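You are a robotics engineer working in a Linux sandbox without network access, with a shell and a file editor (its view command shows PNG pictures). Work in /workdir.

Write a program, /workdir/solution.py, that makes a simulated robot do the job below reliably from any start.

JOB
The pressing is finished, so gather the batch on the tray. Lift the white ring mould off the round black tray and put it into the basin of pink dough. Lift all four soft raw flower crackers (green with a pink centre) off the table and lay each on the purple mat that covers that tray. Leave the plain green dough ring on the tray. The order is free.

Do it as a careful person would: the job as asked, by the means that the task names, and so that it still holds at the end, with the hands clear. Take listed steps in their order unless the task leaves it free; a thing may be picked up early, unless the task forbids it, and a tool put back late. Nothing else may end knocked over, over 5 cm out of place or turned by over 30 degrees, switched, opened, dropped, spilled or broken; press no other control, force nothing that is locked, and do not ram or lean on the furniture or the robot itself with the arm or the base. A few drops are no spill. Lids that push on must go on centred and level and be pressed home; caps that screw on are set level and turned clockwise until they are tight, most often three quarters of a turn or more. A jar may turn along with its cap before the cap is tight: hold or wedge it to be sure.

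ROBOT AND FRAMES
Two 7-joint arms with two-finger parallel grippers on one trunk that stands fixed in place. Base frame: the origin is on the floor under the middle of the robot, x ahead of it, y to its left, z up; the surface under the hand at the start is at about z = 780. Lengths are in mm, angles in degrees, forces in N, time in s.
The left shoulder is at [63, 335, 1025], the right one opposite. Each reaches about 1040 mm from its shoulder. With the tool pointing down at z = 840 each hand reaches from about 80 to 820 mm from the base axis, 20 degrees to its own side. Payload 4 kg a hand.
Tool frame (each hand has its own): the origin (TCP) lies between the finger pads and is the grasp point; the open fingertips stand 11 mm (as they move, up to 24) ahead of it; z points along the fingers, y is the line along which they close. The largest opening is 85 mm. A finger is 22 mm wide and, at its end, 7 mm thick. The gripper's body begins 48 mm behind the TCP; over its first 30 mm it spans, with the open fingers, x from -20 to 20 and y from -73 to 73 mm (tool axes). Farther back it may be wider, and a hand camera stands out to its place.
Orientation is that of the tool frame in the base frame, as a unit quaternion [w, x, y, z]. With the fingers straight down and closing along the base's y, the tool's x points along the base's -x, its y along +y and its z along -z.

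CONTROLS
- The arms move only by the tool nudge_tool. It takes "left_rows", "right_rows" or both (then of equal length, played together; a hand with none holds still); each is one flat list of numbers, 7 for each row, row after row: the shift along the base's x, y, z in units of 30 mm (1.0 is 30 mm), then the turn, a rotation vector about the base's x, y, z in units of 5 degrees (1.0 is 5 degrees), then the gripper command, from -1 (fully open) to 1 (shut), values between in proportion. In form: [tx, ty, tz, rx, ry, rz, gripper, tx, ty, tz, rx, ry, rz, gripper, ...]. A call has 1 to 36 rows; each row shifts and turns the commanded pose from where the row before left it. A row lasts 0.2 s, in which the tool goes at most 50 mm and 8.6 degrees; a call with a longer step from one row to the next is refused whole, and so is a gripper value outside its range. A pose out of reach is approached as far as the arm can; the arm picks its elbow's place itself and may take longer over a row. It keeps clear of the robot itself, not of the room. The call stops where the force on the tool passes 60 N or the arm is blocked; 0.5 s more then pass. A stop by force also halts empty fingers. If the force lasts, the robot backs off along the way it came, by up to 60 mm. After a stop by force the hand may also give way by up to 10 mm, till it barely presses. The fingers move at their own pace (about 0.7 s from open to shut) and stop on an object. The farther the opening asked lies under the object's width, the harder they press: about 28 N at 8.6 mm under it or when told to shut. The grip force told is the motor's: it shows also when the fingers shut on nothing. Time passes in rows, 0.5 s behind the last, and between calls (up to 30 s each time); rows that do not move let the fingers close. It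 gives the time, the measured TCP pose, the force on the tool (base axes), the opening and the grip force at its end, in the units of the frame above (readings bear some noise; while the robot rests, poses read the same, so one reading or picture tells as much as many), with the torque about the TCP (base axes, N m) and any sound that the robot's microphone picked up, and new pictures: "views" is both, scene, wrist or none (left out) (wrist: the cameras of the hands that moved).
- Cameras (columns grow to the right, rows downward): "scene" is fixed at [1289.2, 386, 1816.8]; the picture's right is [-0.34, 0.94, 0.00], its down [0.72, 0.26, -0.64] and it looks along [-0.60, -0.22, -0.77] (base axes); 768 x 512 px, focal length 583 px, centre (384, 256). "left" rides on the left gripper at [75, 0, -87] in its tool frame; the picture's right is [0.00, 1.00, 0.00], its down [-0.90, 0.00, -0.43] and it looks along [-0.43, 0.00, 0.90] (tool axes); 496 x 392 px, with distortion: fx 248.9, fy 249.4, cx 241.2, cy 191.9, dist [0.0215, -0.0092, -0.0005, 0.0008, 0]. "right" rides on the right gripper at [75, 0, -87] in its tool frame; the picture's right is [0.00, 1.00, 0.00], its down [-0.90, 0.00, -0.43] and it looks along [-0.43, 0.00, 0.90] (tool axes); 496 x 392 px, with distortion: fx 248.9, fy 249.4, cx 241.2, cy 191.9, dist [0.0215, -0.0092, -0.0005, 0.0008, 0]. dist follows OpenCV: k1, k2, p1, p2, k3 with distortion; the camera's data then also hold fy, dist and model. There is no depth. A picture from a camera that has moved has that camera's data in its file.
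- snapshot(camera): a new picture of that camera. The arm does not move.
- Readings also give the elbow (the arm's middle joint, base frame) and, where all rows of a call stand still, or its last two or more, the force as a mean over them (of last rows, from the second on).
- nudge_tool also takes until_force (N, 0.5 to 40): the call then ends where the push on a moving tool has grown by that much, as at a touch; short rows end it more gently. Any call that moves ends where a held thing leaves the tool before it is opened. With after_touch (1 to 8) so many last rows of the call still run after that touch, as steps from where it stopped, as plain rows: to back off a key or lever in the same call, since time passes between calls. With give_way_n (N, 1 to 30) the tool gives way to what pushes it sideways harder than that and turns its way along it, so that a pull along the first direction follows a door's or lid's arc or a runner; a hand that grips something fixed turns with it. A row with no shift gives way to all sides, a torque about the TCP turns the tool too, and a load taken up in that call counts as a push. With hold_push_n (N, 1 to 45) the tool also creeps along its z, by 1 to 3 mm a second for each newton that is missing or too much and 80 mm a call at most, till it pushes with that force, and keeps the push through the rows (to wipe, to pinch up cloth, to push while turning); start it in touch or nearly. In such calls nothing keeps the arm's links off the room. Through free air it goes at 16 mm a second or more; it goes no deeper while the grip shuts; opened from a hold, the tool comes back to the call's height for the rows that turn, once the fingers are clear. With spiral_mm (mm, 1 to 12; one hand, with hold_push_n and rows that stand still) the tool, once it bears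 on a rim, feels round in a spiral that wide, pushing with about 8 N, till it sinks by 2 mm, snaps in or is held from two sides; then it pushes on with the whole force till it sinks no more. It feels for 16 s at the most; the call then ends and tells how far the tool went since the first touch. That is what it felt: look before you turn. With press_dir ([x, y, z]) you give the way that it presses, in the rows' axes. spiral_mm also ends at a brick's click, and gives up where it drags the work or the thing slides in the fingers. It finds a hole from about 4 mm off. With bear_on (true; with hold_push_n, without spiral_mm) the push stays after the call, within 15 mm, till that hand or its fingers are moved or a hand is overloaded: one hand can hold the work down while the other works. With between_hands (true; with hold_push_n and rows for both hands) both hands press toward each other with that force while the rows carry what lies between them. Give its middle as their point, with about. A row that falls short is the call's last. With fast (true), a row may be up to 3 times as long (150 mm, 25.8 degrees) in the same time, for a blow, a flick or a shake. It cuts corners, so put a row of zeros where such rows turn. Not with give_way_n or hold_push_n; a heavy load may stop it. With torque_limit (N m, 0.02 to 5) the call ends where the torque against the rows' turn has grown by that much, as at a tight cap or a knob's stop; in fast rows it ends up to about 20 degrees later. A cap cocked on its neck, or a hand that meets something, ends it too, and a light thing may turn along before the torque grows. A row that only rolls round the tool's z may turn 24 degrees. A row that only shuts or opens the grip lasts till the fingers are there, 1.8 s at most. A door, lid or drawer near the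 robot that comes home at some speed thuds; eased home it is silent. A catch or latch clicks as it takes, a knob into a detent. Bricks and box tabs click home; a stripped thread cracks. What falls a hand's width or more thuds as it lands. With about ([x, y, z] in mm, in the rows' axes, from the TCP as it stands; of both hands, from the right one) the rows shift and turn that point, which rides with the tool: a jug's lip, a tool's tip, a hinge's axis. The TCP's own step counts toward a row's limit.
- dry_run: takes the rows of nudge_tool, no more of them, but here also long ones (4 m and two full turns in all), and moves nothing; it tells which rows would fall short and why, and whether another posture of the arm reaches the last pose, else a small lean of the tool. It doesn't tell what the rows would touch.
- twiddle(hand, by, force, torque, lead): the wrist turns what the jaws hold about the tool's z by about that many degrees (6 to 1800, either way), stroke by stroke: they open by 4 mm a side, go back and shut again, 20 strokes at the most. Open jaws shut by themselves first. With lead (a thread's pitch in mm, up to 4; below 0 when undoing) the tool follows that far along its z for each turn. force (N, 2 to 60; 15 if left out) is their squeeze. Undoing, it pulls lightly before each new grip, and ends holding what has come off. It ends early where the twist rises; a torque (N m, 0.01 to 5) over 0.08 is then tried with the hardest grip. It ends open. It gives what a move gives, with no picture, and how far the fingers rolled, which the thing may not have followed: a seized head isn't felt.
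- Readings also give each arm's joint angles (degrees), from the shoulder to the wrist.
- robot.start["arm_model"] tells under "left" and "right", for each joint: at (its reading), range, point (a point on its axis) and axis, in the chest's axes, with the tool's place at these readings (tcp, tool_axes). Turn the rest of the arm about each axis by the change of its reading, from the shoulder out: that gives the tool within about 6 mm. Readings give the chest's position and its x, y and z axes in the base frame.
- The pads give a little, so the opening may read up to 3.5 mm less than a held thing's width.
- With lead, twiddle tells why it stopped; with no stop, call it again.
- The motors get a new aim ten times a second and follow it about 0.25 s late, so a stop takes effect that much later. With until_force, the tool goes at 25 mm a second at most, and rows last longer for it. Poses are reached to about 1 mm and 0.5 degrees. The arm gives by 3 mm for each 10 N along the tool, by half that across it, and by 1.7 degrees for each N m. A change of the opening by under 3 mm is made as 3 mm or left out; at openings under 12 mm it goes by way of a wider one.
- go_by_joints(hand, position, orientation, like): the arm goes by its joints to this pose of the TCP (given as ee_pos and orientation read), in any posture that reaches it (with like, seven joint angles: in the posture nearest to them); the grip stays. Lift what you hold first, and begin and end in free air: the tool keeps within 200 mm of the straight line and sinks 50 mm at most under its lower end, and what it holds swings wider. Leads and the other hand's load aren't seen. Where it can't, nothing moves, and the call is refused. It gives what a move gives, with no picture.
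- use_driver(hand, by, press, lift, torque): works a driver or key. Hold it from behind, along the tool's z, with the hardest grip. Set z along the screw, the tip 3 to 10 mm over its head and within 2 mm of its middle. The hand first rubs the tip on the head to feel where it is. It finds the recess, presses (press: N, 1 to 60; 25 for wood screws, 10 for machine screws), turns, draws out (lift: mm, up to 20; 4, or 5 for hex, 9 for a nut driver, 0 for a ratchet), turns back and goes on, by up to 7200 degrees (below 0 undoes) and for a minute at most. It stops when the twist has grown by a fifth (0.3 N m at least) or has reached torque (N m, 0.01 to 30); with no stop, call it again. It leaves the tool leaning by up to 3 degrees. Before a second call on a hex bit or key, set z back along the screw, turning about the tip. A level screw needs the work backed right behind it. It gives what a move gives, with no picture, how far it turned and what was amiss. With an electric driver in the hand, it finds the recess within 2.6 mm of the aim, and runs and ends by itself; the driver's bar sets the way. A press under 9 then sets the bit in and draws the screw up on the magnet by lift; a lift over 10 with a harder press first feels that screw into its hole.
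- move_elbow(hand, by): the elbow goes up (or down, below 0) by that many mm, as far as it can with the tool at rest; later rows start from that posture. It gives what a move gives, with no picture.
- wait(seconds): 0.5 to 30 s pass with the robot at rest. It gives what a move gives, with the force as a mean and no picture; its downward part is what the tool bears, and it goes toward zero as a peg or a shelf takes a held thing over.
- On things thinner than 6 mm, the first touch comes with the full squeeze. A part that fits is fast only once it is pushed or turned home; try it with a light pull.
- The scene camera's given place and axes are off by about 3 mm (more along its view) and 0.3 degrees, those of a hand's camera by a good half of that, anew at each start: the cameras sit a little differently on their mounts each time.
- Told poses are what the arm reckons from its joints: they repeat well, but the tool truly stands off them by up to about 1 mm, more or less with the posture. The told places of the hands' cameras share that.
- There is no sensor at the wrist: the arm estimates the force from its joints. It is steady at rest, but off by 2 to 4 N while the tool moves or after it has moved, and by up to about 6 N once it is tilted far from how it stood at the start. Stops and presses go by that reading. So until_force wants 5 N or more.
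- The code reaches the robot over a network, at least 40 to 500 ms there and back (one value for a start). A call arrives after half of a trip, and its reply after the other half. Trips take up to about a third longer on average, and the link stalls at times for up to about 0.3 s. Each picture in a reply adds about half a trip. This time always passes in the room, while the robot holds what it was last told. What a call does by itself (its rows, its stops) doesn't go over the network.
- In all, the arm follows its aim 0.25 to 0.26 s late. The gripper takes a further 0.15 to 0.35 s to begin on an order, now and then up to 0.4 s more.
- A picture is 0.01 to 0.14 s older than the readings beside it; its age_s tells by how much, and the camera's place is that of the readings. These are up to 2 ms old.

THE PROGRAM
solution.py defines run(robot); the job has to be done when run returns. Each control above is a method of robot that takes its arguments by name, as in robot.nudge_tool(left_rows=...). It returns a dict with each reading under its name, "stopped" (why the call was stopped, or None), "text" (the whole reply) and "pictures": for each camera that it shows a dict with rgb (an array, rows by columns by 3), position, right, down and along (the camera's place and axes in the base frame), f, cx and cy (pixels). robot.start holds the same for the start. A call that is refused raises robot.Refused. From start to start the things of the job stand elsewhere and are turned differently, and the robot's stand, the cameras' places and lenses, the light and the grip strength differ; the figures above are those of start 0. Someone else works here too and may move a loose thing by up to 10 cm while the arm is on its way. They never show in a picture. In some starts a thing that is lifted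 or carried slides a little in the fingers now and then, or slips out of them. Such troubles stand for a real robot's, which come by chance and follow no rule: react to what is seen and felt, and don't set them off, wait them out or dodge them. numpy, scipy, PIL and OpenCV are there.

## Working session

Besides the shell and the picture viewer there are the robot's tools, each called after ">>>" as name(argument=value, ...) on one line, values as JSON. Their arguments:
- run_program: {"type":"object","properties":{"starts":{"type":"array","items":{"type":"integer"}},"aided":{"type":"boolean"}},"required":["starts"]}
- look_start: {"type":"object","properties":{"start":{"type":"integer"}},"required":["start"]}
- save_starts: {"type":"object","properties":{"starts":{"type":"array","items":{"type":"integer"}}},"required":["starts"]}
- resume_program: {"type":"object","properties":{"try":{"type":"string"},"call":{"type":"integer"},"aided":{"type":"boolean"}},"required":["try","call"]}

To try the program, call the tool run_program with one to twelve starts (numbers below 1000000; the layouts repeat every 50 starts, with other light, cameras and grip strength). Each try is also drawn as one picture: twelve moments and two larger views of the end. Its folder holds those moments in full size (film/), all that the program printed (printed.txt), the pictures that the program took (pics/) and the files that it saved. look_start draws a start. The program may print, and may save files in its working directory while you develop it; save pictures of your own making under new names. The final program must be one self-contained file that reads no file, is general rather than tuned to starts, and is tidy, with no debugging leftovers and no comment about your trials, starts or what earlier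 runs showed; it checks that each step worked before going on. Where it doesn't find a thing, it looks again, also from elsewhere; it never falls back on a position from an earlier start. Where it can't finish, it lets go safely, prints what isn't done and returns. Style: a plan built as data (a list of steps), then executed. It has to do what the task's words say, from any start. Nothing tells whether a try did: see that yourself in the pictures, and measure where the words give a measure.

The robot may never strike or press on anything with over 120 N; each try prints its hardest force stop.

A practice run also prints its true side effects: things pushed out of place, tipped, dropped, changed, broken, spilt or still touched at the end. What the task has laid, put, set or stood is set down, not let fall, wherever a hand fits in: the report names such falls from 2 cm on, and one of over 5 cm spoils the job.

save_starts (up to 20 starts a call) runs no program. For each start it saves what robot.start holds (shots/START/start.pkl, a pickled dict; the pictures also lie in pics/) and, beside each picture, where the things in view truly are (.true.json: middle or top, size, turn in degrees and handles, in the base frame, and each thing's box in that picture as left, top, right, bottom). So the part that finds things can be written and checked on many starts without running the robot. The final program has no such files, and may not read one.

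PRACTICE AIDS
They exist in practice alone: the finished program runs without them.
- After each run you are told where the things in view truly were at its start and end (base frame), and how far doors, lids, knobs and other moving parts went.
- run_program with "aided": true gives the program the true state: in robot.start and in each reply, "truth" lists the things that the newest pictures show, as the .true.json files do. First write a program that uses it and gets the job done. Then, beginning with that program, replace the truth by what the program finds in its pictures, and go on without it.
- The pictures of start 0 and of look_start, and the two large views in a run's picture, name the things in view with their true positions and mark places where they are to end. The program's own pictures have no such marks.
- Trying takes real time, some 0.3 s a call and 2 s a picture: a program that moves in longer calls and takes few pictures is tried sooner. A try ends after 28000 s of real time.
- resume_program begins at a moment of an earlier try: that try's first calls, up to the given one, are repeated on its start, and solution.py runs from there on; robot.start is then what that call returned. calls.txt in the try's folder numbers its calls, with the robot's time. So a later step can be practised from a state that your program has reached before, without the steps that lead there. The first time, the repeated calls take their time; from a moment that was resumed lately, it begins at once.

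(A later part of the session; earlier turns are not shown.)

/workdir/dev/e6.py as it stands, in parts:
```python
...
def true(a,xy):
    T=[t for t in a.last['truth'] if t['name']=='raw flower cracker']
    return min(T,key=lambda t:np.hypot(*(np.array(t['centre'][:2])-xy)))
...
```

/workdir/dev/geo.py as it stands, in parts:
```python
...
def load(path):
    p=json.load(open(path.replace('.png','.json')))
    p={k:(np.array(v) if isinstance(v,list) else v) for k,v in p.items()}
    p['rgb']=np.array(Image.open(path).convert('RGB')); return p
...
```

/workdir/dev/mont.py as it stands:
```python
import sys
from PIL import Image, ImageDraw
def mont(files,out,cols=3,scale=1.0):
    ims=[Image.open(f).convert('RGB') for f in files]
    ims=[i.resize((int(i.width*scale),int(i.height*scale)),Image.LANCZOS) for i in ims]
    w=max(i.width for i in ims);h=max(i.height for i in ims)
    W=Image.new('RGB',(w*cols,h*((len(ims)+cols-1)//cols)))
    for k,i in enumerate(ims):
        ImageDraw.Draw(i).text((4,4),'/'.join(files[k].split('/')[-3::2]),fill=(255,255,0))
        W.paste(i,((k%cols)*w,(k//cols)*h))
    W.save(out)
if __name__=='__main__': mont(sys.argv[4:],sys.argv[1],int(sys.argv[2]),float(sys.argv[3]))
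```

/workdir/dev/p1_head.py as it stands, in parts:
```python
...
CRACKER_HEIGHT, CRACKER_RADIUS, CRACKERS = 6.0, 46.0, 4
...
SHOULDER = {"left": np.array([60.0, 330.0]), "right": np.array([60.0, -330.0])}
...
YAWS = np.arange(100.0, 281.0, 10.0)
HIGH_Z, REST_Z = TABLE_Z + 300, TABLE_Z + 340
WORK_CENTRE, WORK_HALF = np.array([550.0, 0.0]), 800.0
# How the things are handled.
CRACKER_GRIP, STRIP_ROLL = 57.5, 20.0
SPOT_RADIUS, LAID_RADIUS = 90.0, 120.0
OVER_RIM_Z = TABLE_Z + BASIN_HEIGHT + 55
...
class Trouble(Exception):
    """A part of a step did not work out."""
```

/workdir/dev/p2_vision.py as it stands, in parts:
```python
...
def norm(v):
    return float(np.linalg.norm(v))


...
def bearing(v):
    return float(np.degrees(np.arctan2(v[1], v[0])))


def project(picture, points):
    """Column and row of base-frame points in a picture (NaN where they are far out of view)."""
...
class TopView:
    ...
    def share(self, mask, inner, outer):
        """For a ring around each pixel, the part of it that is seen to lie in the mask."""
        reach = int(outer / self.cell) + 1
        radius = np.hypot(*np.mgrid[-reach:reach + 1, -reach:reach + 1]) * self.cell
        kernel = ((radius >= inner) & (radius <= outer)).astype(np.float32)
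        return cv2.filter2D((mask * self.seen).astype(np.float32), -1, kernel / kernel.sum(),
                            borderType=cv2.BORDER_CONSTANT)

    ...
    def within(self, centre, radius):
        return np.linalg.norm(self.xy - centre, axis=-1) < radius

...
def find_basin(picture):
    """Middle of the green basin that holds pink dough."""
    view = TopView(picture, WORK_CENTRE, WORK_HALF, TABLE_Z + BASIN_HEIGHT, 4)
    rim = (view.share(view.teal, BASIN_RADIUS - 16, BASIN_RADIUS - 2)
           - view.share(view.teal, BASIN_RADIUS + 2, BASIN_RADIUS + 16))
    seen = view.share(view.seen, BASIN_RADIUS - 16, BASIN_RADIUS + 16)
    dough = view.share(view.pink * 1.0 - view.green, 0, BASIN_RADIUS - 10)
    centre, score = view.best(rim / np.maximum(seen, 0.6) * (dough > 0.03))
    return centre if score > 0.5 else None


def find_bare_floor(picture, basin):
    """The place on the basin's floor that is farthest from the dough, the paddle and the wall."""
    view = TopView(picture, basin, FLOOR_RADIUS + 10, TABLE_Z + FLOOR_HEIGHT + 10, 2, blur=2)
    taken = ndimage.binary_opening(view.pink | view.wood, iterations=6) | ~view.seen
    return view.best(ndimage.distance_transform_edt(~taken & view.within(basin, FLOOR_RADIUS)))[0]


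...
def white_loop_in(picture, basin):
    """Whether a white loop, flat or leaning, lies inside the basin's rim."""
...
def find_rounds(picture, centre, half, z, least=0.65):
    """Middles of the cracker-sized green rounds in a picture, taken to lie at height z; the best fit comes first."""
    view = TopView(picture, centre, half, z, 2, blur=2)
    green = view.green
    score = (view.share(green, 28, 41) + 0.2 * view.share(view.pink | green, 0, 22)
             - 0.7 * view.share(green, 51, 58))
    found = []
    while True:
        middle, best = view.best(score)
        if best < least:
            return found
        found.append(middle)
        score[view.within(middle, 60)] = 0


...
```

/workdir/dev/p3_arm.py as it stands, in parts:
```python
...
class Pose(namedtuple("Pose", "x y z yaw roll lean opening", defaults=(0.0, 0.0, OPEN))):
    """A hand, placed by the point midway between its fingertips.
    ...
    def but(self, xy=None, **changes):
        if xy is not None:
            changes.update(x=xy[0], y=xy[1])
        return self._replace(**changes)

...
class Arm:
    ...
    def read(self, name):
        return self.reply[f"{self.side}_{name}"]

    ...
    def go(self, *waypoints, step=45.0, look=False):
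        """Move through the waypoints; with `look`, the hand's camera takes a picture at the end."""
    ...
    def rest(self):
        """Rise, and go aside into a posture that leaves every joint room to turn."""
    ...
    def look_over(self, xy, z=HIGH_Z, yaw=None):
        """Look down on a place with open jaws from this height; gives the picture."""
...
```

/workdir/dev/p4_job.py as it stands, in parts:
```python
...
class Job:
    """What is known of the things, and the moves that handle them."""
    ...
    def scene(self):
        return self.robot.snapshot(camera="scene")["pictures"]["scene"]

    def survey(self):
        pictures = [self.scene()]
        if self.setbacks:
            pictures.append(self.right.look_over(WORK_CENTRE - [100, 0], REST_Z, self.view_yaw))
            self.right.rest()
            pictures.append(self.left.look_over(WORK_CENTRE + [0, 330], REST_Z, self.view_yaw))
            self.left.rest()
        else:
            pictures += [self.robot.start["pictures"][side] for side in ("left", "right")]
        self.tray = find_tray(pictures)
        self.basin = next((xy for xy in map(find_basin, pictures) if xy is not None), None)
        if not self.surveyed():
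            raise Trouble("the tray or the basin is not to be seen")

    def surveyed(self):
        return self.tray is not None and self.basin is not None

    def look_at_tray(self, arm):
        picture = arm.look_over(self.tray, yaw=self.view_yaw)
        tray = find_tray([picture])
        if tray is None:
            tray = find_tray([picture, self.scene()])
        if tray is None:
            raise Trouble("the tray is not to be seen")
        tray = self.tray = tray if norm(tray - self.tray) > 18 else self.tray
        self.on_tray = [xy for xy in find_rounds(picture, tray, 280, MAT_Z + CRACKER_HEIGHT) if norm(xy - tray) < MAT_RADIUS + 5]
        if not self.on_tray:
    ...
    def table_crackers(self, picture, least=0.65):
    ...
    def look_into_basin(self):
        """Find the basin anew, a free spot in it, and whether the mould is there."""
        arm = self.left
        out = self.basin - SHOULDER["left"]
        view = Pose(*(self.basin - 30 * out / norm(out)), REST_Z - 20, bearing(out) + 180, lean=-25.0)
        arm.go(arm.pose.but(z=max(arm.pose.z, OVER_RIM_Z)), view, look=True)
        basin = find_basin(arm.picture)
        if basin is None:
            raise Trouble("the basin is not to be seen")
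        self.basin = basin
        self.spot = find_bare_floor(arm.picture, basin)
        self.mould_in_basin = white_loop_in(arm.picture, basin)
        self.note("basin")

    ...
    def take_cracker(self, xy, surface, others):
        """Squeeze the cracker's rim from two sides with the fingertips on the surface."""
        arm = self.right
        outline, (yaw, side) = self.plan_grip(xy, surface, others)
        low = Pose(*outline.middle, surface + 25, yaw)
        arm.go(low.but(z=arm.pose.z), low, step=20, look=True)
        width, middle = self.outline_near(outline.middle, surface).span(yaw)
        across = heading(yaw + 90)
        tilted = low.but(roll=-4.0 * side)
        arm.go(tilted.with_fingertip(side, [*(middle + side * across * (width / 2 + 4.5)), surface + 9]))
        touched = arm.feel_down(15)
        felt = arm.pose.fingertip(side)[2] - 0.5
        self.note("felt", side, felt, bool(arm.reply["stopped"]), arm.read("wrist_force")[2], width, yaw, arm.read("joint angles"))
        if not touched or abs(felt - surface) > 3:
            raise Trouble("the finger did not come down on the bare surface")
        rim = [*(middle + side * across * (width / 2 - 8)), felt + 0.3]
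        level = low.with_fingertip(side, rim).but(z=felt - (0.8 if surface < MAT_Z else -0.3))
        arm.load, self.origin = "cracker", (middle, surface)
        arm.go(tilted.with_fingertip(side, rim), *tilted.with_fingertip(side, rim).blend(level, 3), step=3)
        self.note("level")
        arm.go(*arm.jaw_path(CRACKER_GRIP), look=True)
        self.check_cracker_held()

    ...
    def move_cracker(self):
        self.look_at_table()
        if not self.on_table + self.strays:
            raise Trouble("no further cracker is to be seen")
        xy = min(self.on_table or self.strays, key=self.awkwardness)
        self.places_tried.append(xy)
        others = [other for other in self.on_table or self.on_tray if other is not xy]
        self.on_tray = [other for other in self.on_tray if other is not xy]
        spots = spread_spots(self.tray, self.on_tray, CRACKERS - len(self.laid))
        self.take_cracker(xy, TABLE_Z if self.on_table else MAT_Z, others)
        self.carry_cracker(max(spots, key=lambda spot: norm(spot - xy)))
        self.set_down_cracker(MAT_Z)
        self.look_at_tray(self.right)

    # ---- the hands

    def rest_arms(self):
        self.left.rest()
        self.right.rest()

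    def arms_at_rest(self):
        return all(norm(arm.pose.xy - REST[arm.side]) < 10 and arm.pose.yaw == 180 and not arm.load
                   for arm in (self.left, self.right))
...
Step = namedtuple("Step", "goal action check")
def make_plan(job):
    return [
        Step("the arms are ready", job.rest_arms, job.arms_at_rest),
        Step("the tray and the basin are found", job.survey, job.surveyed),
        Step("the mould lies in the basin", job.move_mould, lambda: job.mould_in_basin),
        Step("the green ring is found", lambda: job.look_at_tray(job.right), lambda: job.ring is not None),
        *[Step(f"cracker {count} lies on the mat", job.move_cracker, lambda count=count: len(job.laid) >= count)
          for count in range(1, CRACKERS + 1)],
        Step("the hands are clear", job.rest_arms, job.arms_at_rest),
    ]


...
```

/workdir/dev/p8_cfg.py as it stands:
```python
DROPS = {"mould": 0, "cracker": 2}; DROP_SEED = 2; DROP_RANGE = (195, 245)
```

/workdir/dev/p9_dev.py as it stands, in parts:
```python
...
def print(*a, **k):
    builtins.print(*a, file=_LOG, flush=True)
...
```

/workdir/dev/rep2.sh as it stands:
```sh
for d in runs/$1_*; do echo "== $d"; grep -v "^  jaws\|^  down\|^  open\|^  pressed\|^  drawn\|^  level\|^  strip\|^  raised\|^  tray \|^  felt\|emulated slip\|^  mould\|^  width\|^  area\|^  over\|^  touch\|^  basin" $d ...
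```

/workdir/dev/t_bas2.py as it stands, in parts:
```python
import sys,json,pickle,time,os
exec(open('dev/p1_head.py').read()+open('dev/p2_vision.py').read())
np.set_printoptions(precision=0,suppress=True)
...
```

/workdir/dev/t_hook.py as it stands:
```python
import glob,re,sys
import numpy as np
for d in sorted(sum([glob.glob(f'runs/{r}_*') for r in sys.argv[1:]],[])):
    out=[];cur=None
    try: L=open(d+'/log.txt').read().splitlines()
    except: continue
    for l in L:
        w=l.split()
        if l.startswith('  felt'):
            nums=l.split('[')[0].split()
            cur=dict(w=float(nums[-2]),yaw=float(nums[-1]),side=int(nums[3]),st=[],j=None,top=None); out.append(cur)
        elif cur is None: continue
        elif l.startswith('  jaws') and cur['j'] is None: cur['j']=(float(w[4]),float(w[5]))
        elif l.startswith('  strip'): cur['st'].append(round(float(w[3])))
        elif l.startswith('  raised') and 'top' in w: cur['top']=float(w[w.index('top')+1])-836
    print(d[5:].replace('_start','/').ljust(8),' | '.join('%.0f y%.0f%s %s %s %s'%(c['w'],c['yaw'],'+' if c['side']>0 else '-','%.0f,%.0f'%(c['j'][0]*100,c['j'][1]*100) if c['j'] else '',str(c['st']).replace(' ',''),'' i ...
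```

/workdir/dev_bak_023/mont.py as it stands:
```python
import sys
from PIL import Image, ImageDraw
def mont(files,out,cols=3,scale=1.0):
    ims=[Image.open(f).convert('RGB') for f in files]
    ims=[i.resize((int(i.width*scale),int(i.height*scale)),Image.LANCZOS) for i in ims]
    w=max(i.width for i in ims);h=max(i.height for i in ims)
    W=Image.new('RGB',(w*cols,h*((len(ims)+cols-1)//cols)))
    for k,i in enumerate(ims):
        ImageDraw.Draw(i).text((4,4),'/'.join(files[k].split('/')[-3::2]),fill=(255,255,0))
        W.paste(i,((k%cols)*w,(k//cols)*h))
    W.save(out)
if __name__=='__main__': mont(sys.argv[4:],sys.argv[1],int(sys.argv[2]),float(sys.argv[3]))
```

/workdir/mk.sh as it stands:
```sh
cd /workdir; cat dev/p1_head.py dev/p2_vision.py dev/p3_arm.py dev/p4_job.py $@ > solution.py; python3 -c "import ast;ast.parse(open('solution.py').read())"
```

```bash
cd /workdir; rm -rf dev_bak_029; cp -r dev dev_bak_029; python3 - <<'E'
import re
def sub(f,a,b):
    s=open(f).read(); assert s.count(a)==1,(f,a,s.count(a)); open(f,'w').write(s.replace(a,b))
V,J,H='dev/p2_vision.py','dev/p4_job.py','dev/p1_head.py'
sub(V,"return centre if score > 0.5 else None","return centre if score > 0.3 else None")
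sub(V,'''    green = view.green
    score = (view.share(green, 28, 41) + 0.2 * view.share(view.pink | green, 0, 22)
             - 0.7 * view.share(green, 51, 58))
    found = []
    while True:
        middle, best = view.best(score)
        if best < least:
            return found
        found.append(middle)
        score[view.within(middle, 60)] = 0
''','''    green, filled, found = view.green, view.share(view.pink | view.green, 0, 22), []
    while True:
        middle, score = view.best(view.share(green, 28, 41) + 0.2 * filled - 0.7 * view.share(green, 51, 58))
        if score < least:
            return found
        found.append(middle)
        green &= ~view.within(middle, CRACKER_RADIUS + 6)
''')
sub(J,'''        pictures = [self.scene()]
        if self.setbacks:
            pictures.append(self.right.look_over(WORK_CENTRE - [100, 0], REST_Z, self.view_yaw))
            self.right.rest()
            pictures.append(self.left.look_over(WORK_CENTRE + [0, 330], REST_Z, self.view_yaw))
            self.left.rest()
        else:
            pictures += [self.robot.start["pictures"][side] for side in ("left", "right")]
''','''        """Find the tray and the basin with the scene camera; after a setback, with the hands' cameras first."""
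        pictures = [self.scene(), *[self.robot.start["pictures"][side] for side in ("left", "right")]]
        if self.setbacks:
            over_tray = self.right.look_over(WORK_CENTRE - [100, 0], REST_Z, self.view_yaw)
            self.right.rest()
            leftward = self.left.look_over(WORK_CENTRE + [100, 150 + 100 * (self.setbacks % 3)], REST_Z, YAWS[0])
            self.left.rest()
            pictures[1:] = [over_tray]
            pictures.insert(0, leftward)
''')
sub(J,'''        out = self.basin - SHOULDER["left"]
        view = Pose(*(self.basin - 30 * out / norm(out)), REST_Z - 20, bearing(out) + 180, lean=-25.0)
        arm.go(arm.pose.but(z=max(arm.pose.z, OVER_RIM_Z)), view, look=True)
        basin = find_basin(arm.picture)
        if basin is None:
            raise Trouble("the basin is not to be seen")
        self.basin = basin
        self.spot = find_bare_floor(arm.picture, basin)
        self.mould_in_basin = white_loop_in(arm.picture, basin)
''','''        if not self.surveyed():
            self.survey()
        for _ in range(3):
            out = self.basin - SHOULDER["left"]
            view = Pose(*(self.basin - 30 * out / norm(out)), REST_Z - 20, bearing(out) + 180, lean=-25.0)
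            expected, self.basin = self.basin, None
            arm.go(arm.pose.but(z=max(arm.pose.z, OVER_RIM_Z)), view, look=True)
            self.basin = find_basin(arm.picture)
            if self.basin is None:
                raise Trouble("the basin is not to be seen")
            if norm(self.basin - expected) < 50:
                break
        self.spot = find_bare_floor(arm.picture, self.basin)
        self.mould_in_basin = white_loop_in(arm.picture, self.basin)
''')
sub(J,"(width / 2 - 8))","(width / 2 - RIM_PUSH))")
sub(H,"CRACKER_GRIP, STRIP_ROLL = 57.5, 20.0","RIM_PUSH, CRACKER_GRIP, STRIP_ROLL = 8.0, 57.5, 20.0")
E
python3 - <<'E'
import json,glob,numpy as np
from collections import defaultdict
S=defaultdict(list)
for f in glob.glob('/workdir/shots/*/pics/000_scene.true.json'):
    T=json.load(open(f))['things']
    for t in T:
        if t['name'] in('ring mould','pink dough basin','round footed tray'): S[t['name']].append(t['size'])
        if t['name']=='raw flower cracker': S['c'].append([np.linalg.norm(np.array(t['corners'])[:,:2]-t['centre'][:2],axis=1).mean(),t['top_z']])
for k,v in S.items(): print(k,np.min(v,0),np.max(v,0))
E
cat > dev/t_rounds.py <<'E'
import sys,glob,json,os
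sys.path.insert(0,'dev'); from geo import load
exec(open('dev/p1_head.py').read()+open('dev_bak_029/p2_vision.py').read()); old=find_rounds
exec(open('dev/p2_vision.py').read())
n=0
for f in sorted(sum([glob.glob(f'runs/{r}_*/pics/*_right.png') for r in sys.argv[1:]],[])):
    p=load(f)
    if p['position'][2]<1150: continue
    c=p['position'][:2]; n+=1
    for z in (842,):
        a,b=old(p,c,400,z),find_rounds(p,c,400,z)
        if len(a)!=len(b) or any(min(norm(x-y) for y in b)>8 for x in a): print(f,len(a),len(b))
print(n)
E
time python3 dev/t_rounds.py 024 026 027 029
```

```text
ring mould [98. 96. 18.] [98. 96. 18.]
pink dough basin [428. 428. 166.] [428. 428. 166.]
c [ 40.28813297 792.        ] [ 41.98113413 793.        ]
round footed tray [419. 419.  52.] [419. 419.  52.]
runs/024_start17/pics/268_right.png 3 3
runs/026_start17/pics/312_right.png 6 5
runs/026_start18/pics/080_right.png 2 3
runs/027_start103/pics/173_right.png 4 4
runs/029_start103/pics/087_right.png 4 3
runs/029_start103/pics/113_right.png 5 4
341
real	0m59.026s
user	0m50.697s
sys	0m8.074s
```

```bash
cd /workdir; cat > dev/t_r2.py <<'E'
import sys,glob,json,os
sys.path.insert(0,'dev'); from geo import load
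from PIL import Image
exec(open('dev/p1_head.py').read()+open('dev_bak_029/p2_vision.py').read()); old=find_rounds
exec(open('dev/p2_vision.py').read())
ims=[]
for f in sys.argv[1:]:
    p=load(f); c=p['position'][:2]; im=p['rgb'].copy()
    for fn,col,r in ((old,(255,0,0),7),(find_rounds,(255,255,0),3)):
        for x in fn(p,c,400,842):
            u=project(p,[*x,842]); cv2.circle(im,(int(u[0]),int(u[1])),r,col,2)
    ims.append(im)
Image.fromarray(np.vstack([np.hstack(ims[:3]),np.hstack(ims[3:6])])).save('v/a.png')
E
python3 dev/t_r2.py runs/024_start17/pics/268_right.png runs/026_start17/pics/312_right.png runs/026_start18/pics/080_right.png runs/027_start103/pics/173_right.png runs/029_start103/pics/087_right.png runs/029_start103/pics/113_right.png
```

```text
(no output)
```

View /workdir/v/a.png

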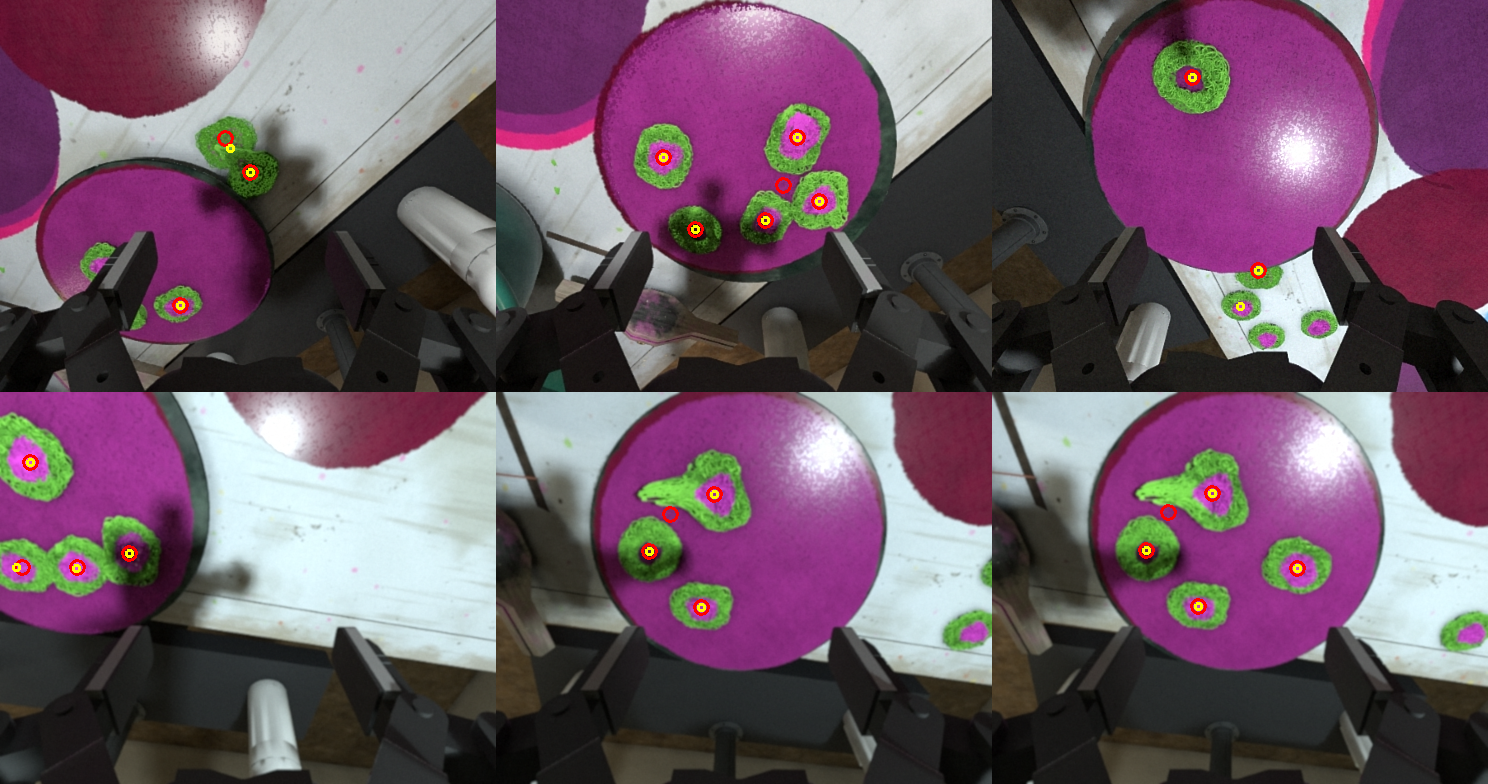

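```bash
cd /workdir; cat > dev/ed.py <<'E'
def sub(f,a,b):
    s=open(f).read(); assert s.count(a)==1,(f,a,s.count(a)); open(f,'w').write(s.replace(a,b))
H,V,A,J='dev/p1_head.py','dev/p2_vision.py','dev/p3_arm.py','dev/p4_job.py'
E
python3 - <<'E'
exec(open('dev/ed.py').read())
sub(J,"self.on_tray, CRACKERS - len(self.laid))","self.on_tray, max(1, CRACKERS - len(self.laid)))")
sub(J,'''        self.look_at_tray(self.right)

    # ---- the hands
''','''        self.look_at_tray(self.right)

    def clear_table(self):
        """Look once more where the crackers lay, and bring over one that is still there."""
        self.on_table = self.table_crackers(self.right.look_over(np.mean(self.on_table, 0), yaw=self.view_yaw))
        if self.on_table:
            self.move_cracker()

    # ---- the hands
''')
sub(J,'''        Step("the hands are clear"''','''        Step("no cracker is left on the table", job.clear_table, lambda: not job.on_table),
        Step("the hands are clear"''')
E
cat > dev/p8_bench.py <<'E'


_take = Job.take_cracker
def _take2(self, *a):
    global RIM_PUSH
    k = getattr(self, "_k", int(abs(self.robot.start["left_ee_pos"][0]) * 10) if ROTATE else 0); self._k = k + 1
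    RIM_PUSH = PUSHES[k % len(PUSHES)]
    print("  PUSH", RIM_PUSH)
    return _take(self, *a)
Job.take_cracker = _take2
_note0 = Job.note
def _note2(self, tag, *more):
    if tag == "level":
        from PIL import Image
        p = self.robot.snapshot(camera="right")["pictures"]["right"]
        self._n = getattr(self, "_n", 0) + 1
        Image.fromarray(np.asarray(p["rgb"], np.uint8)).save("level%d_%d.png" % (self._n, RIM_PUSH))
    _note0(self, tag, *more)
Job.note = _note2
E
echo "PUSHES, ROTATE = [4, 12], True" > dev/p8_cfg.py; sh mk.sh dev/p9_dev.py dev/p8_cfg.py dev/p8_bench.py
```

```text
(no output)
```

>>> run_program(starts=[103,106,55,102,116,15], aided=true)

```text
start 103: the program ran to its end; ended at 260 s after 144 calls; force stops 0; side effects: none; picture: runs/033_start103/film.png
truly, at the start (base frame, mm): ring mould middle [394.0, -36.0, 842.0], turned -111.0 degrees; pink dough basin middle [783.0, 500.0, 863.0], turned -90.0 degrees; raw flower cracker middle [352.0, -285.0, 784.0]; round tray top top [449.0, 58.0, 832.0], turned -90.0 degrees; raw flower cracker middle [361.0, -399.0, 784.0]; raw flower cracker middle [485.0, -256.0, 785.0]; raw flower cracker middle [500.0, -399.0, 784.0]; net mat middle [439.0, 53.0, 835.0], its own corners [[300.0, 193.0, 835.0], [302.0, -85.0, 835.0], [560.0, -101.0, 835.0], [579.0, 191.0, 835.0]], 100% lying open; net mat middle [448.0, 58.0, 834.0], its own corners [[318.0, 207.0, 834.0], [296.0, -74.0, 834.0], [578.0, -92.0, 834.0], [583.0, 204.0, 834.0]], 100% lying open; net mat middle [453.0, 62.0, 833.0], its own corners [[311.0, 208.0, 833.0], [320.0, -94.0, 833.0], [595.0, -84.0, 833.0], [585.0, 216.0, 833.0]], 100% lying open; round footed tray middle [449.0, 58.0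, 806.0], turned -90.0 degrees; green dough ring middle [436.0, 192.0, 839.0]
truly, at the end (base frame, mm): ring mould middle [846.0, 544.0, 793.0], turned -109.0 degrees; pink dough basin middle [783.0, 500.0, 863.0], turned -90.0 degrees; raw flower cracker middle [536.0, 105.0, 841.0]; round tray top top [449.0, 58.0, 832.0], turned -90.0 degrees; raw flower cracker middle [506.0, -3.0, 840.0]; raw flower cracker middle [374.0, 107.0, 841.0]; raw flower cracker middle [385.0, -8.0, 840.0]; pink dough plunger middle [392.0, 459.0, 815.0], turned 16.0 degrees; pink dough press middle [388.0, 473.0, 813.0], turned 16.0 degrees; green dough paddle middle [366.0, 676.0, 932.0], turned 121.0 degrees; pink dough paddle middle [653.0, 487.0, 893.0], turned 30.0 degrees; packing strap offcut middle [562.0, 386.0, 780.0], its own corners [[465.0, 369.0, 780.0], [459.0, 352.0, 780.0], [664.0, 405.0, 780.0], [660.0, 419.0, 780.0]], 100% lying open; green dough ring middle [434.0, 191.0, 839.0]; green dough middle [486.0, 761.0, 844.0]

start 106: the program ran to its end; ended at 225 s after 122 calls; force stops 0; side effects: none; picture: runs/033_start106/film.png
truly, at the start (base frame, mm): ring mould middle [540.0, -31.0, 844.0], turned -5.0 degrees; pink dough basin middle [784.0, 500.0, 863.0], turned -90.0 degrees; raw flower cracker middle [352.0, -285.0, 784.0]; round tray top top [449.0, 58.0, 832.0], turned -90.0 degrees; raw flower cracker middle [361.0, -399.0, 784.0]; raw flower cracker middle [485.0, -256.0, 785.0]; raw flower cracker middle [500.0, -399.0, 784.0]; net mat middle [440.0, 53.0, 836.0], its own corners [[300.0, 193.0, 835.0], [302.0, -85.0, 835.0], [562.0, -101.0, 837.0], [579.0, 192.0, 835.0]], 100% lying open; net mat middle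 [448.0, 58.0, 834.0], its own corners [[318.0, 207.0, 834.0], [296.0, -74.0, 834.0], [578.0, -92.0, 834.0], [583.0, 204.0, 834.0]], 100% lying open; net mat middle [453.0, 62.0, 833.0], its own corners [[311.0, 208.0, 833.0], [320.0, -94.0, 833.0], [595.0, -84.0, 833.0], [585.0, 216.0, 833.0]], 100% lying open; round footed tray middle [449.0, 58.0, 806.0], turned -90.0 degrees; green dough ring middle [436.0, 192.0, 839.0]
truly, at the end (base frame, mm): ring mould middle [844.0, 540.0, 793.0], turned 0.0 degrees; pink dough basin middle [784.0, 500.0, 863.0], turned -90.0 degrees; raw flower cracker middle [529.0, 92.0, 840.0]; round tray top top [449.0, 58.0, 832.0], turned -90.0 degrees; raw flower cracker middle [497.0, -3.0, 840.0]; raw flower cracker middle [375.0, 99.0, 841.0]; raw flower cracker middle [393.0, -11.0, 840.0]; pink dough plunger middle [392.0, 459.0, 815.0], turned 16.0 degrees; pink dough press middle [388.0, 472.0, 813.0], turned 16.0 degrees; green dough paddle middle [366.0, 676.0, 932.0], turned 121.0 degrees; pink dough paddle middle [653.0, 487.0, 893.0], turned 30.0 degrees; bamboo stick middle [499.0, 451.0, 782.0], turned -86.0 degrees; packing strap offcut middle [562.0, 386.0, 780.0], its own corners [[465.0, 369.0, 780.0], [459.0, 352.0, 780.0], [664.0, 405.0, 780.0], [660.0, 419.0, 780.0]], 100% lying open; green dough ring middle [438.0, 188.0, 839.0]; green dough middle [486.0, 761.0, 844.0]

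start 55: the program ran to its end; ended at 277 s after 128 calls; force stops 0; side effects: none; picture: runs/033_start55/film.png
truly, at the start (base frame, mm): ring mould middle [579.0, 37.0, 844.0], turned -111.0 degrees; pink dough basin middle [784.0, 500.0, 863.0], turned -90.0 degrees; raw flower cracker middle [352.0, -285.0, 784.0]; round tray top top [449.0, 58.0, 832.0], turned -90.0 degrees; raw flower cracker middle [361.0, -399.0, 784.0]; raw flower cracker middle [485.0, -256.0, 785.0]; raw flower cracker middle [500.0, -399.0, 784.0]; net mat middle [440.0, 53.0, 836.0], its own corners [[301.0, 193.0, 835.0], [302.0, -85.0, 835.0], [562.0, -100.0, 835.0], [579.0, 191.0, 835.0]], 100% lying open; net mat middle [448.0, 58.0, 834.0], its own corners [[318.0, 207.0, 834.0], [296.0, -74.0, 834.0], [578.0, -92.0, 834.0], [583.0, 204.0, 834.0]], 100% lying open; net mat middle [453.0, 62.0, 833.0], its own corners [[311.0, 208.0, 833.0], [320.0, -94.0, 833.0], [595.0, -84.0, 833.0], [585.0, 216.0, 833.0]], 100% lying open; round footed tray middle [449.0, 58.0, 806.0], turned -90.0 degrees; green dough ring middle [437.0, 192.0, 839.0]
truly, at the end (base frame, mm): ring mould middle [845.0, 546.0, 793.0], turned -110.0 degrees; pink dough basin middle [784.0, 500.0, 863.0], turned -90.0 degrees; raw flower cracker middle [509.0, 83.0, 841.0]; round tray top top [449.0, 58.0, 832.0], turned -90.0 degrees; raw flower cracker middle [494.0, -6.0, 840.0]; raw flower cracker middle [369.0, 97.0, 841.0]; raw flower cracker middle [379.0, -15.0, 841.0]; pink dough plunger middle [392.0, 459.0, 815.0], turned 16.0 degrees; pink dough press middle [388.0, 472.0, 813.0], turned 16.0 degrees; green dough paddle middle [366.0, 676.0, 932.0], turned 121.0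 degrees; pink dough paddle middle [653.0, 487.0, 893.0], turned 30.0 degrees; bamboo stick middle [499.0, 451.0, 782.0], turned -86.0 degrees; packing strap offcut middle [562.0, 386.0, 780.0], its own corners [[465.0, 369.0, 780.0], [459.0, 352.0, 780.0], [664.0, 405.0, 780.0], [660.0, 419.0, 780.0]], 100% lying open; green dough ring middle [443.0, 189.0, 839.0]; green dough middle [486.0, 761.0, 844.0]

start 102: the program ran to its end; ended at 327 s after 172 calls; force stops 0; side effects: none; picture: runs/033_start102/film.png
truly, at the start (base frame, mm): ring mould middle [581.0, 23.0, 842.0], turned 110.0 degrees; pink dough basin middle [784.0, 500.0, 863.0], turned -90.0 degrees; raw flower cracker middle [352.0, -285.0, 784.0]; round tray top top [449.0, 58.0, 832.0], turned -90.0 degrees; raw flower cracker middle [361.0, -399.0, 784.0]; raw flower cracker middle [485.0, -256.0, 785.0]; raw flower cracker middle [500.0, -399.0, 784.0]; net mat middle [440.0, 53.0, 835.0], its own corners [[300.0, 193.0, 835.0], [302.0, -85.0, 835.0], [562.0, -101.0, 835.0], [579.0, 191.0, 835.0]], 100% lying open; net mat middle [448.0, 58.0, 834.0], its own corners [[318.0, 207.0, 834.0], [296.0, -74.0, 834.0], [578.0, -92.0, 834.0], [583.0, 204.0, 834.0]], 100% lying open; net mat middle [453.0, 62.0, 833.0], its own corners [[311.0, 208.0, 833.0], [320.0, -94.0, 833.0], [595.0, -84.0, 833.0], [585.0, 216.0, 833.0]], 100% lying open; round footed tray middle [449.0, 58.0, 806.0], turned -90.0 degrees; green dough ring middle [436.0, 192.0, 839.0]
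truly, at the end (base frame, mm): ring mould middle [845.0, 547.0, 793.0], turned 126.0 degrees; pink dough basin middle [784.0, 500.0, 863.0], turned -90.0 degrees; raw flower cracker middle [530.0, 84.0, 840.0]; round tray top top [449.0, 58.0, 832.0], turned -90.0 degrees; raw flower cracker middle [498.0, -6.0, 840.0]; raw flower cracker middle [377.0, 96.0, 841.0]; raw flower cracker middle [388.0, -19.0, 840.0]; pink dough plunger middle [392.0, 459.0, 815.0], turned 16.0 degrees; pink dough press middle [388.0, 472.0, 813.0], turned 16.0 degrees; green dough paddle middle [366.0, 676.0, 932.0], turned 121.0 degrees; pink dough paddle middle [653.0, 487.0, 893.0], turned 30.0 degrees; packing strap offcut middle [562.0, 386.0, 780.0], its own corners [[465.0, 369.0, 780.0], [459.0, 352.0, 780.0], [664.0, 405.0, 780.0], [660.0, 419.0, 780.0]], 100% lying open; green dough ring middle [436.0, 191.0, 839.0]; green dough middle [486.0, 761.0, 844.0]

start 116: the program ran to its end; ended at 255 s after 122 calls; force stops 0; side effects: none; picture: runs/033_start116/film.png
truly, at the start (base frame, mm): ring mould middle [449.0, -6.0, 844.0], turned 160.0 degrees; pink dough basin middle [733.0, 500.0, 863.0], turned -90.0 degrees; raw flower cracker middle [302.0, -285.0, 784.0]; round tray top top [399.0, 58.0, 832.0], turned -90.0 degrees; raw flower cracker middle [311.0, -399.0, 784.0]; raw flower cracker middle [435.0, -256.0, 785.0]; raw flower cracker middle [450.0, -399.0, 784.0]; net mat middle [390.0, 53.0, 835.0], its own corners [[250.0, 193.0, 835.0], [252.0, -85.0, 835.0], [512.0, -101.0, 835.0], [529.0, 192.0, 835.0]], 100% lying open; net mat middle [398.0, 58.0, 834.0], its own corners [[268.0, 207.0, 834.0], [246.0, -74.0, 834.0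], [528.0, -92.0, 834.0], [533.0, 204.0, 834.0]], 100% lying open; net mat middle [403.0, 62.0, 833.0], its own corners [[261.0, 208.0, 833.0], [270.0, -94.0, 833.0], [545.0, -84.0, 833.0], [535.0, 216.0, 833.0]], 100% lying open; round footed tray middle [399.0, 58.0, 806.0], turned -90.0 degrees; green dough ring middle [386.0, 192.0, 839.0]
truly, at the end (base frame, mm): ring mould middle [796.0, 545.0, 793.0], turned 161.0 degrees; pink dough basin middle [733.0, 500.0, 863.0], turned -90.0 degrees; raw flower cracker middle [452.0, -23.0, 840.0]; round tray top top [399.0, 58.0, 832.0], turned -90.0 degrees; raw flower cracker middle [338.0, -3.0, 840.0]; raw flower cracker middle [321.0, 99.0, 841.0]; raw flower cracker middle [476.0, 97.0, 840.0]; pink dough plunger middle [342.0, 459.0, 815.0], turned 16.0 degrees; pink dough press middle [338.0, 473.0, 813.0], turned 16.0 degrees; green dough paddle middle [316.0, 676.0, 932.0], turned 121.0 degrees; pink dough paddle middle [603.0, 487.0, 893.0], turned 30.0 degrees; green dough ring middle [387.0, 190.0, 839.0]; pink dough middle [674.0, 484.0, 806.0]; green dough middle [436.0, 761.0, 844.0]; green dough plunger middle [497.0, 829.0, 935.0], turned 103.0 degrees; green dough basin middle [426.0, 807.0, 863.0], turned -90.0 degrees

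start 15: the program ran to its end; ended at 302 s after 129 calls; force stops 0; side effects: none; picture: runs/033_start15/film.png
truly, at the start (base frame, mm): ring mould middle [360.0, -49.0, 843.0], turned 18.0 degrees; pink dough basin middle [734.0, 450.0, 863.0], turned -90.0 degrees; raw flower cracker middle [302.0, -335.0, 784.0]; round tray top top [399.0, 8.0, 832.0], turned -90.0 degrees; raw flower cracker middle [311.0, -449.0, 784.0]; raw flower cracker middle [435.0, -306.0, 785.0]; raw flower cracker middle [450.0, -449.0, 784.0]; net mat middle [403.0, 12.0, 833.0], its own corners [[261.0, 158.0, 833.0], [270.0, -144.0, 833.0], [545.0, -134.0, 833.0], [535.0, 166.0, 833.0]], 100% lying open; net mat middle [398.0, 8.0, 834.0], its own corners [[268.0, 157.0, 834.0], [246.0, -124.0, 834.0], [528.0, -142.0, 834.0], [533.0, 154.0, 834.0]], 100% lying open; net mat middle [390.0, 3.0, 835.0], its own corners [[250.0, 143.0, 835.0], [252.0, -135.0, 835.0], [512.0, -151.0, 835.0], [529.0, 142.0, 835.0]], 100% lying open; round footed tray middle [399.0, 8.0, 806.0], turned -90.0 degrees; green dough ring middle [386.0, 142.0, 839.0]
truly, at the end (base frame, mm): ring mould middle [794.0, 489.0, 793.0], turned 15.0 degrees; pink dough basin middle [734.0, 450.0, 863.0], turned -90.0 degrees; raw flower cracker middle [328.0, -58.0, 841.0]; round tray top top [399.0, 8.0, 832.0], turned -90.0 degrees; raw flower cracker middle [444.0, -64.0, 840.0]; raw flower cracker middle [331.0, 50.0, 841.0]; raw flower cracker middle [504.0, 44.0, 840.0]; green dough paddle middle [316.0, 626.0, 932.0], turned 121.0 degrees; pink dough plunger middle [342.0, 409.0, 815.0], turned 16.0 degrees; pink dough press middle [338.0, 422.0, 813.0], turned 16.0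 degrees; pink dough paddle middle [603.0, 437.0, 893.0], turned 30.0 degrees; packing strap offcut middle [512.0, 336.0, 780.0], its own corners [[415.0, 319.0, 780.0], [409.0, 302.0, 780.0], [614.0, 355.0, 780.0], [610.0, 369.0, 780.0]], 100% lying open; green dough middle [436.0, 711.0, 844.0]; green dough plunger middle [498.0, 779.0, 935.0], turned 103.0 degrees; green dough basin middle [426.0, 757.0, 863.0], turned -90.0 degrees; pink dough middle [674.0, 434.0, 806.0]
```

```bash
cd /workdir; python3 - <<'E'
s=open('dev/t_hook.py').read()
s=s.replace("out=[];cur=None","out=[];cur=None;push=''").replace("        if l.startswith('  felt'):","        if l.startswith('  PUSH'): push='P'+w[1]+' '\n        if l.startswith('  felt'):").replace("top=None)","top=None,p=push)").replace("'%.0f y%.0f%s %s %s %s'%(c['w']","'%s%.0f y%.0f%s %s %s %s'%(c['p'],c['w']")
open('dev/t_hook.py','w').write(s)
E
python3 dev/t_hook.py 033; sh dev/rep2.sh 033 | grep -v PUSH; ls runs/033_start103; python3 dev/mont.py v/a.png 4 0.9 $(ls runs/033_start103/level* | head -4) $(ls runs/033_start102/level* | head -4)  $(ls runs/033_start15/level* | head -4)
```

```text
033/102  P4 88 y260+ 89,91 [5] t11 | P12 88 y280+ 100,85 [5] t12 | P4 87 y260+ 100,100 [-2] t12 | P12 87 y130+ 77,86 [-13] t12
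033/103  P4 92 y260+ 90,100 [1] t11 | P12 92 y110+ 90,99 [4] t12 | P4 90 y100+ 90,46 [7] t12 | P12 92 y130+ 72,75 [-14] t12
033/106  P12 88 y260+ 97,89 [7] t11 | P4 88 y270+ 100,87 [5] t12 | P12 87 y260+ 93,99 [7] t12 | P4 88 y130+ 78,79 [-13] t12
033/116  P4 90 y260+ 91,95 [-2] t11 | P12 88 y260+ 100,96 [1] t11 | P4 88 y270+ 100,91 [-4] t11 | P12 89 y130+ 69,83 [-14] t12
033/15   P4 91 y260+ 87,92 [-11] t11 | P12 89 y260+ 98,94 [-2,43] t12 | P4 90 y130+ 83,71 [8] t12 | P12 90 y270+ 99,71 [-15] t11
033/55   P4 91 y260+ 87,96 [-1] t11 | P12 90 y270+ 100,92 [-17] t11 | P4 90 y260+ 99,97 [-8] t12 | P12 90 y130+ 71,83 [-15] t12
== runs/033_start102
 1  the mould lies in the basin: stopped in row 8 (left hand): the held thing left the tool; the commanded pose is now the measured one
 1  the mould lies in the basin: stopped in row 5 (left hand): the held thing left the tool; the commanded pose is now the measured one
 1  cracker 2 : the cracker does not lie flat between the fingers
== runs/033_start103
 1  the mould lies in the basin: stopped in row 6 (left hand): the held thing left the tool; the commanded pose is now the measured one
== runs/033_start106
== runs/033_start116
== runs/033_start15
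== runs/033_start55
calls.txt
film
film.png
level1_4.png
level2_12.png
level3_4.png
level4_12.png
log.txt
pics
printed.txt
solution.py
```

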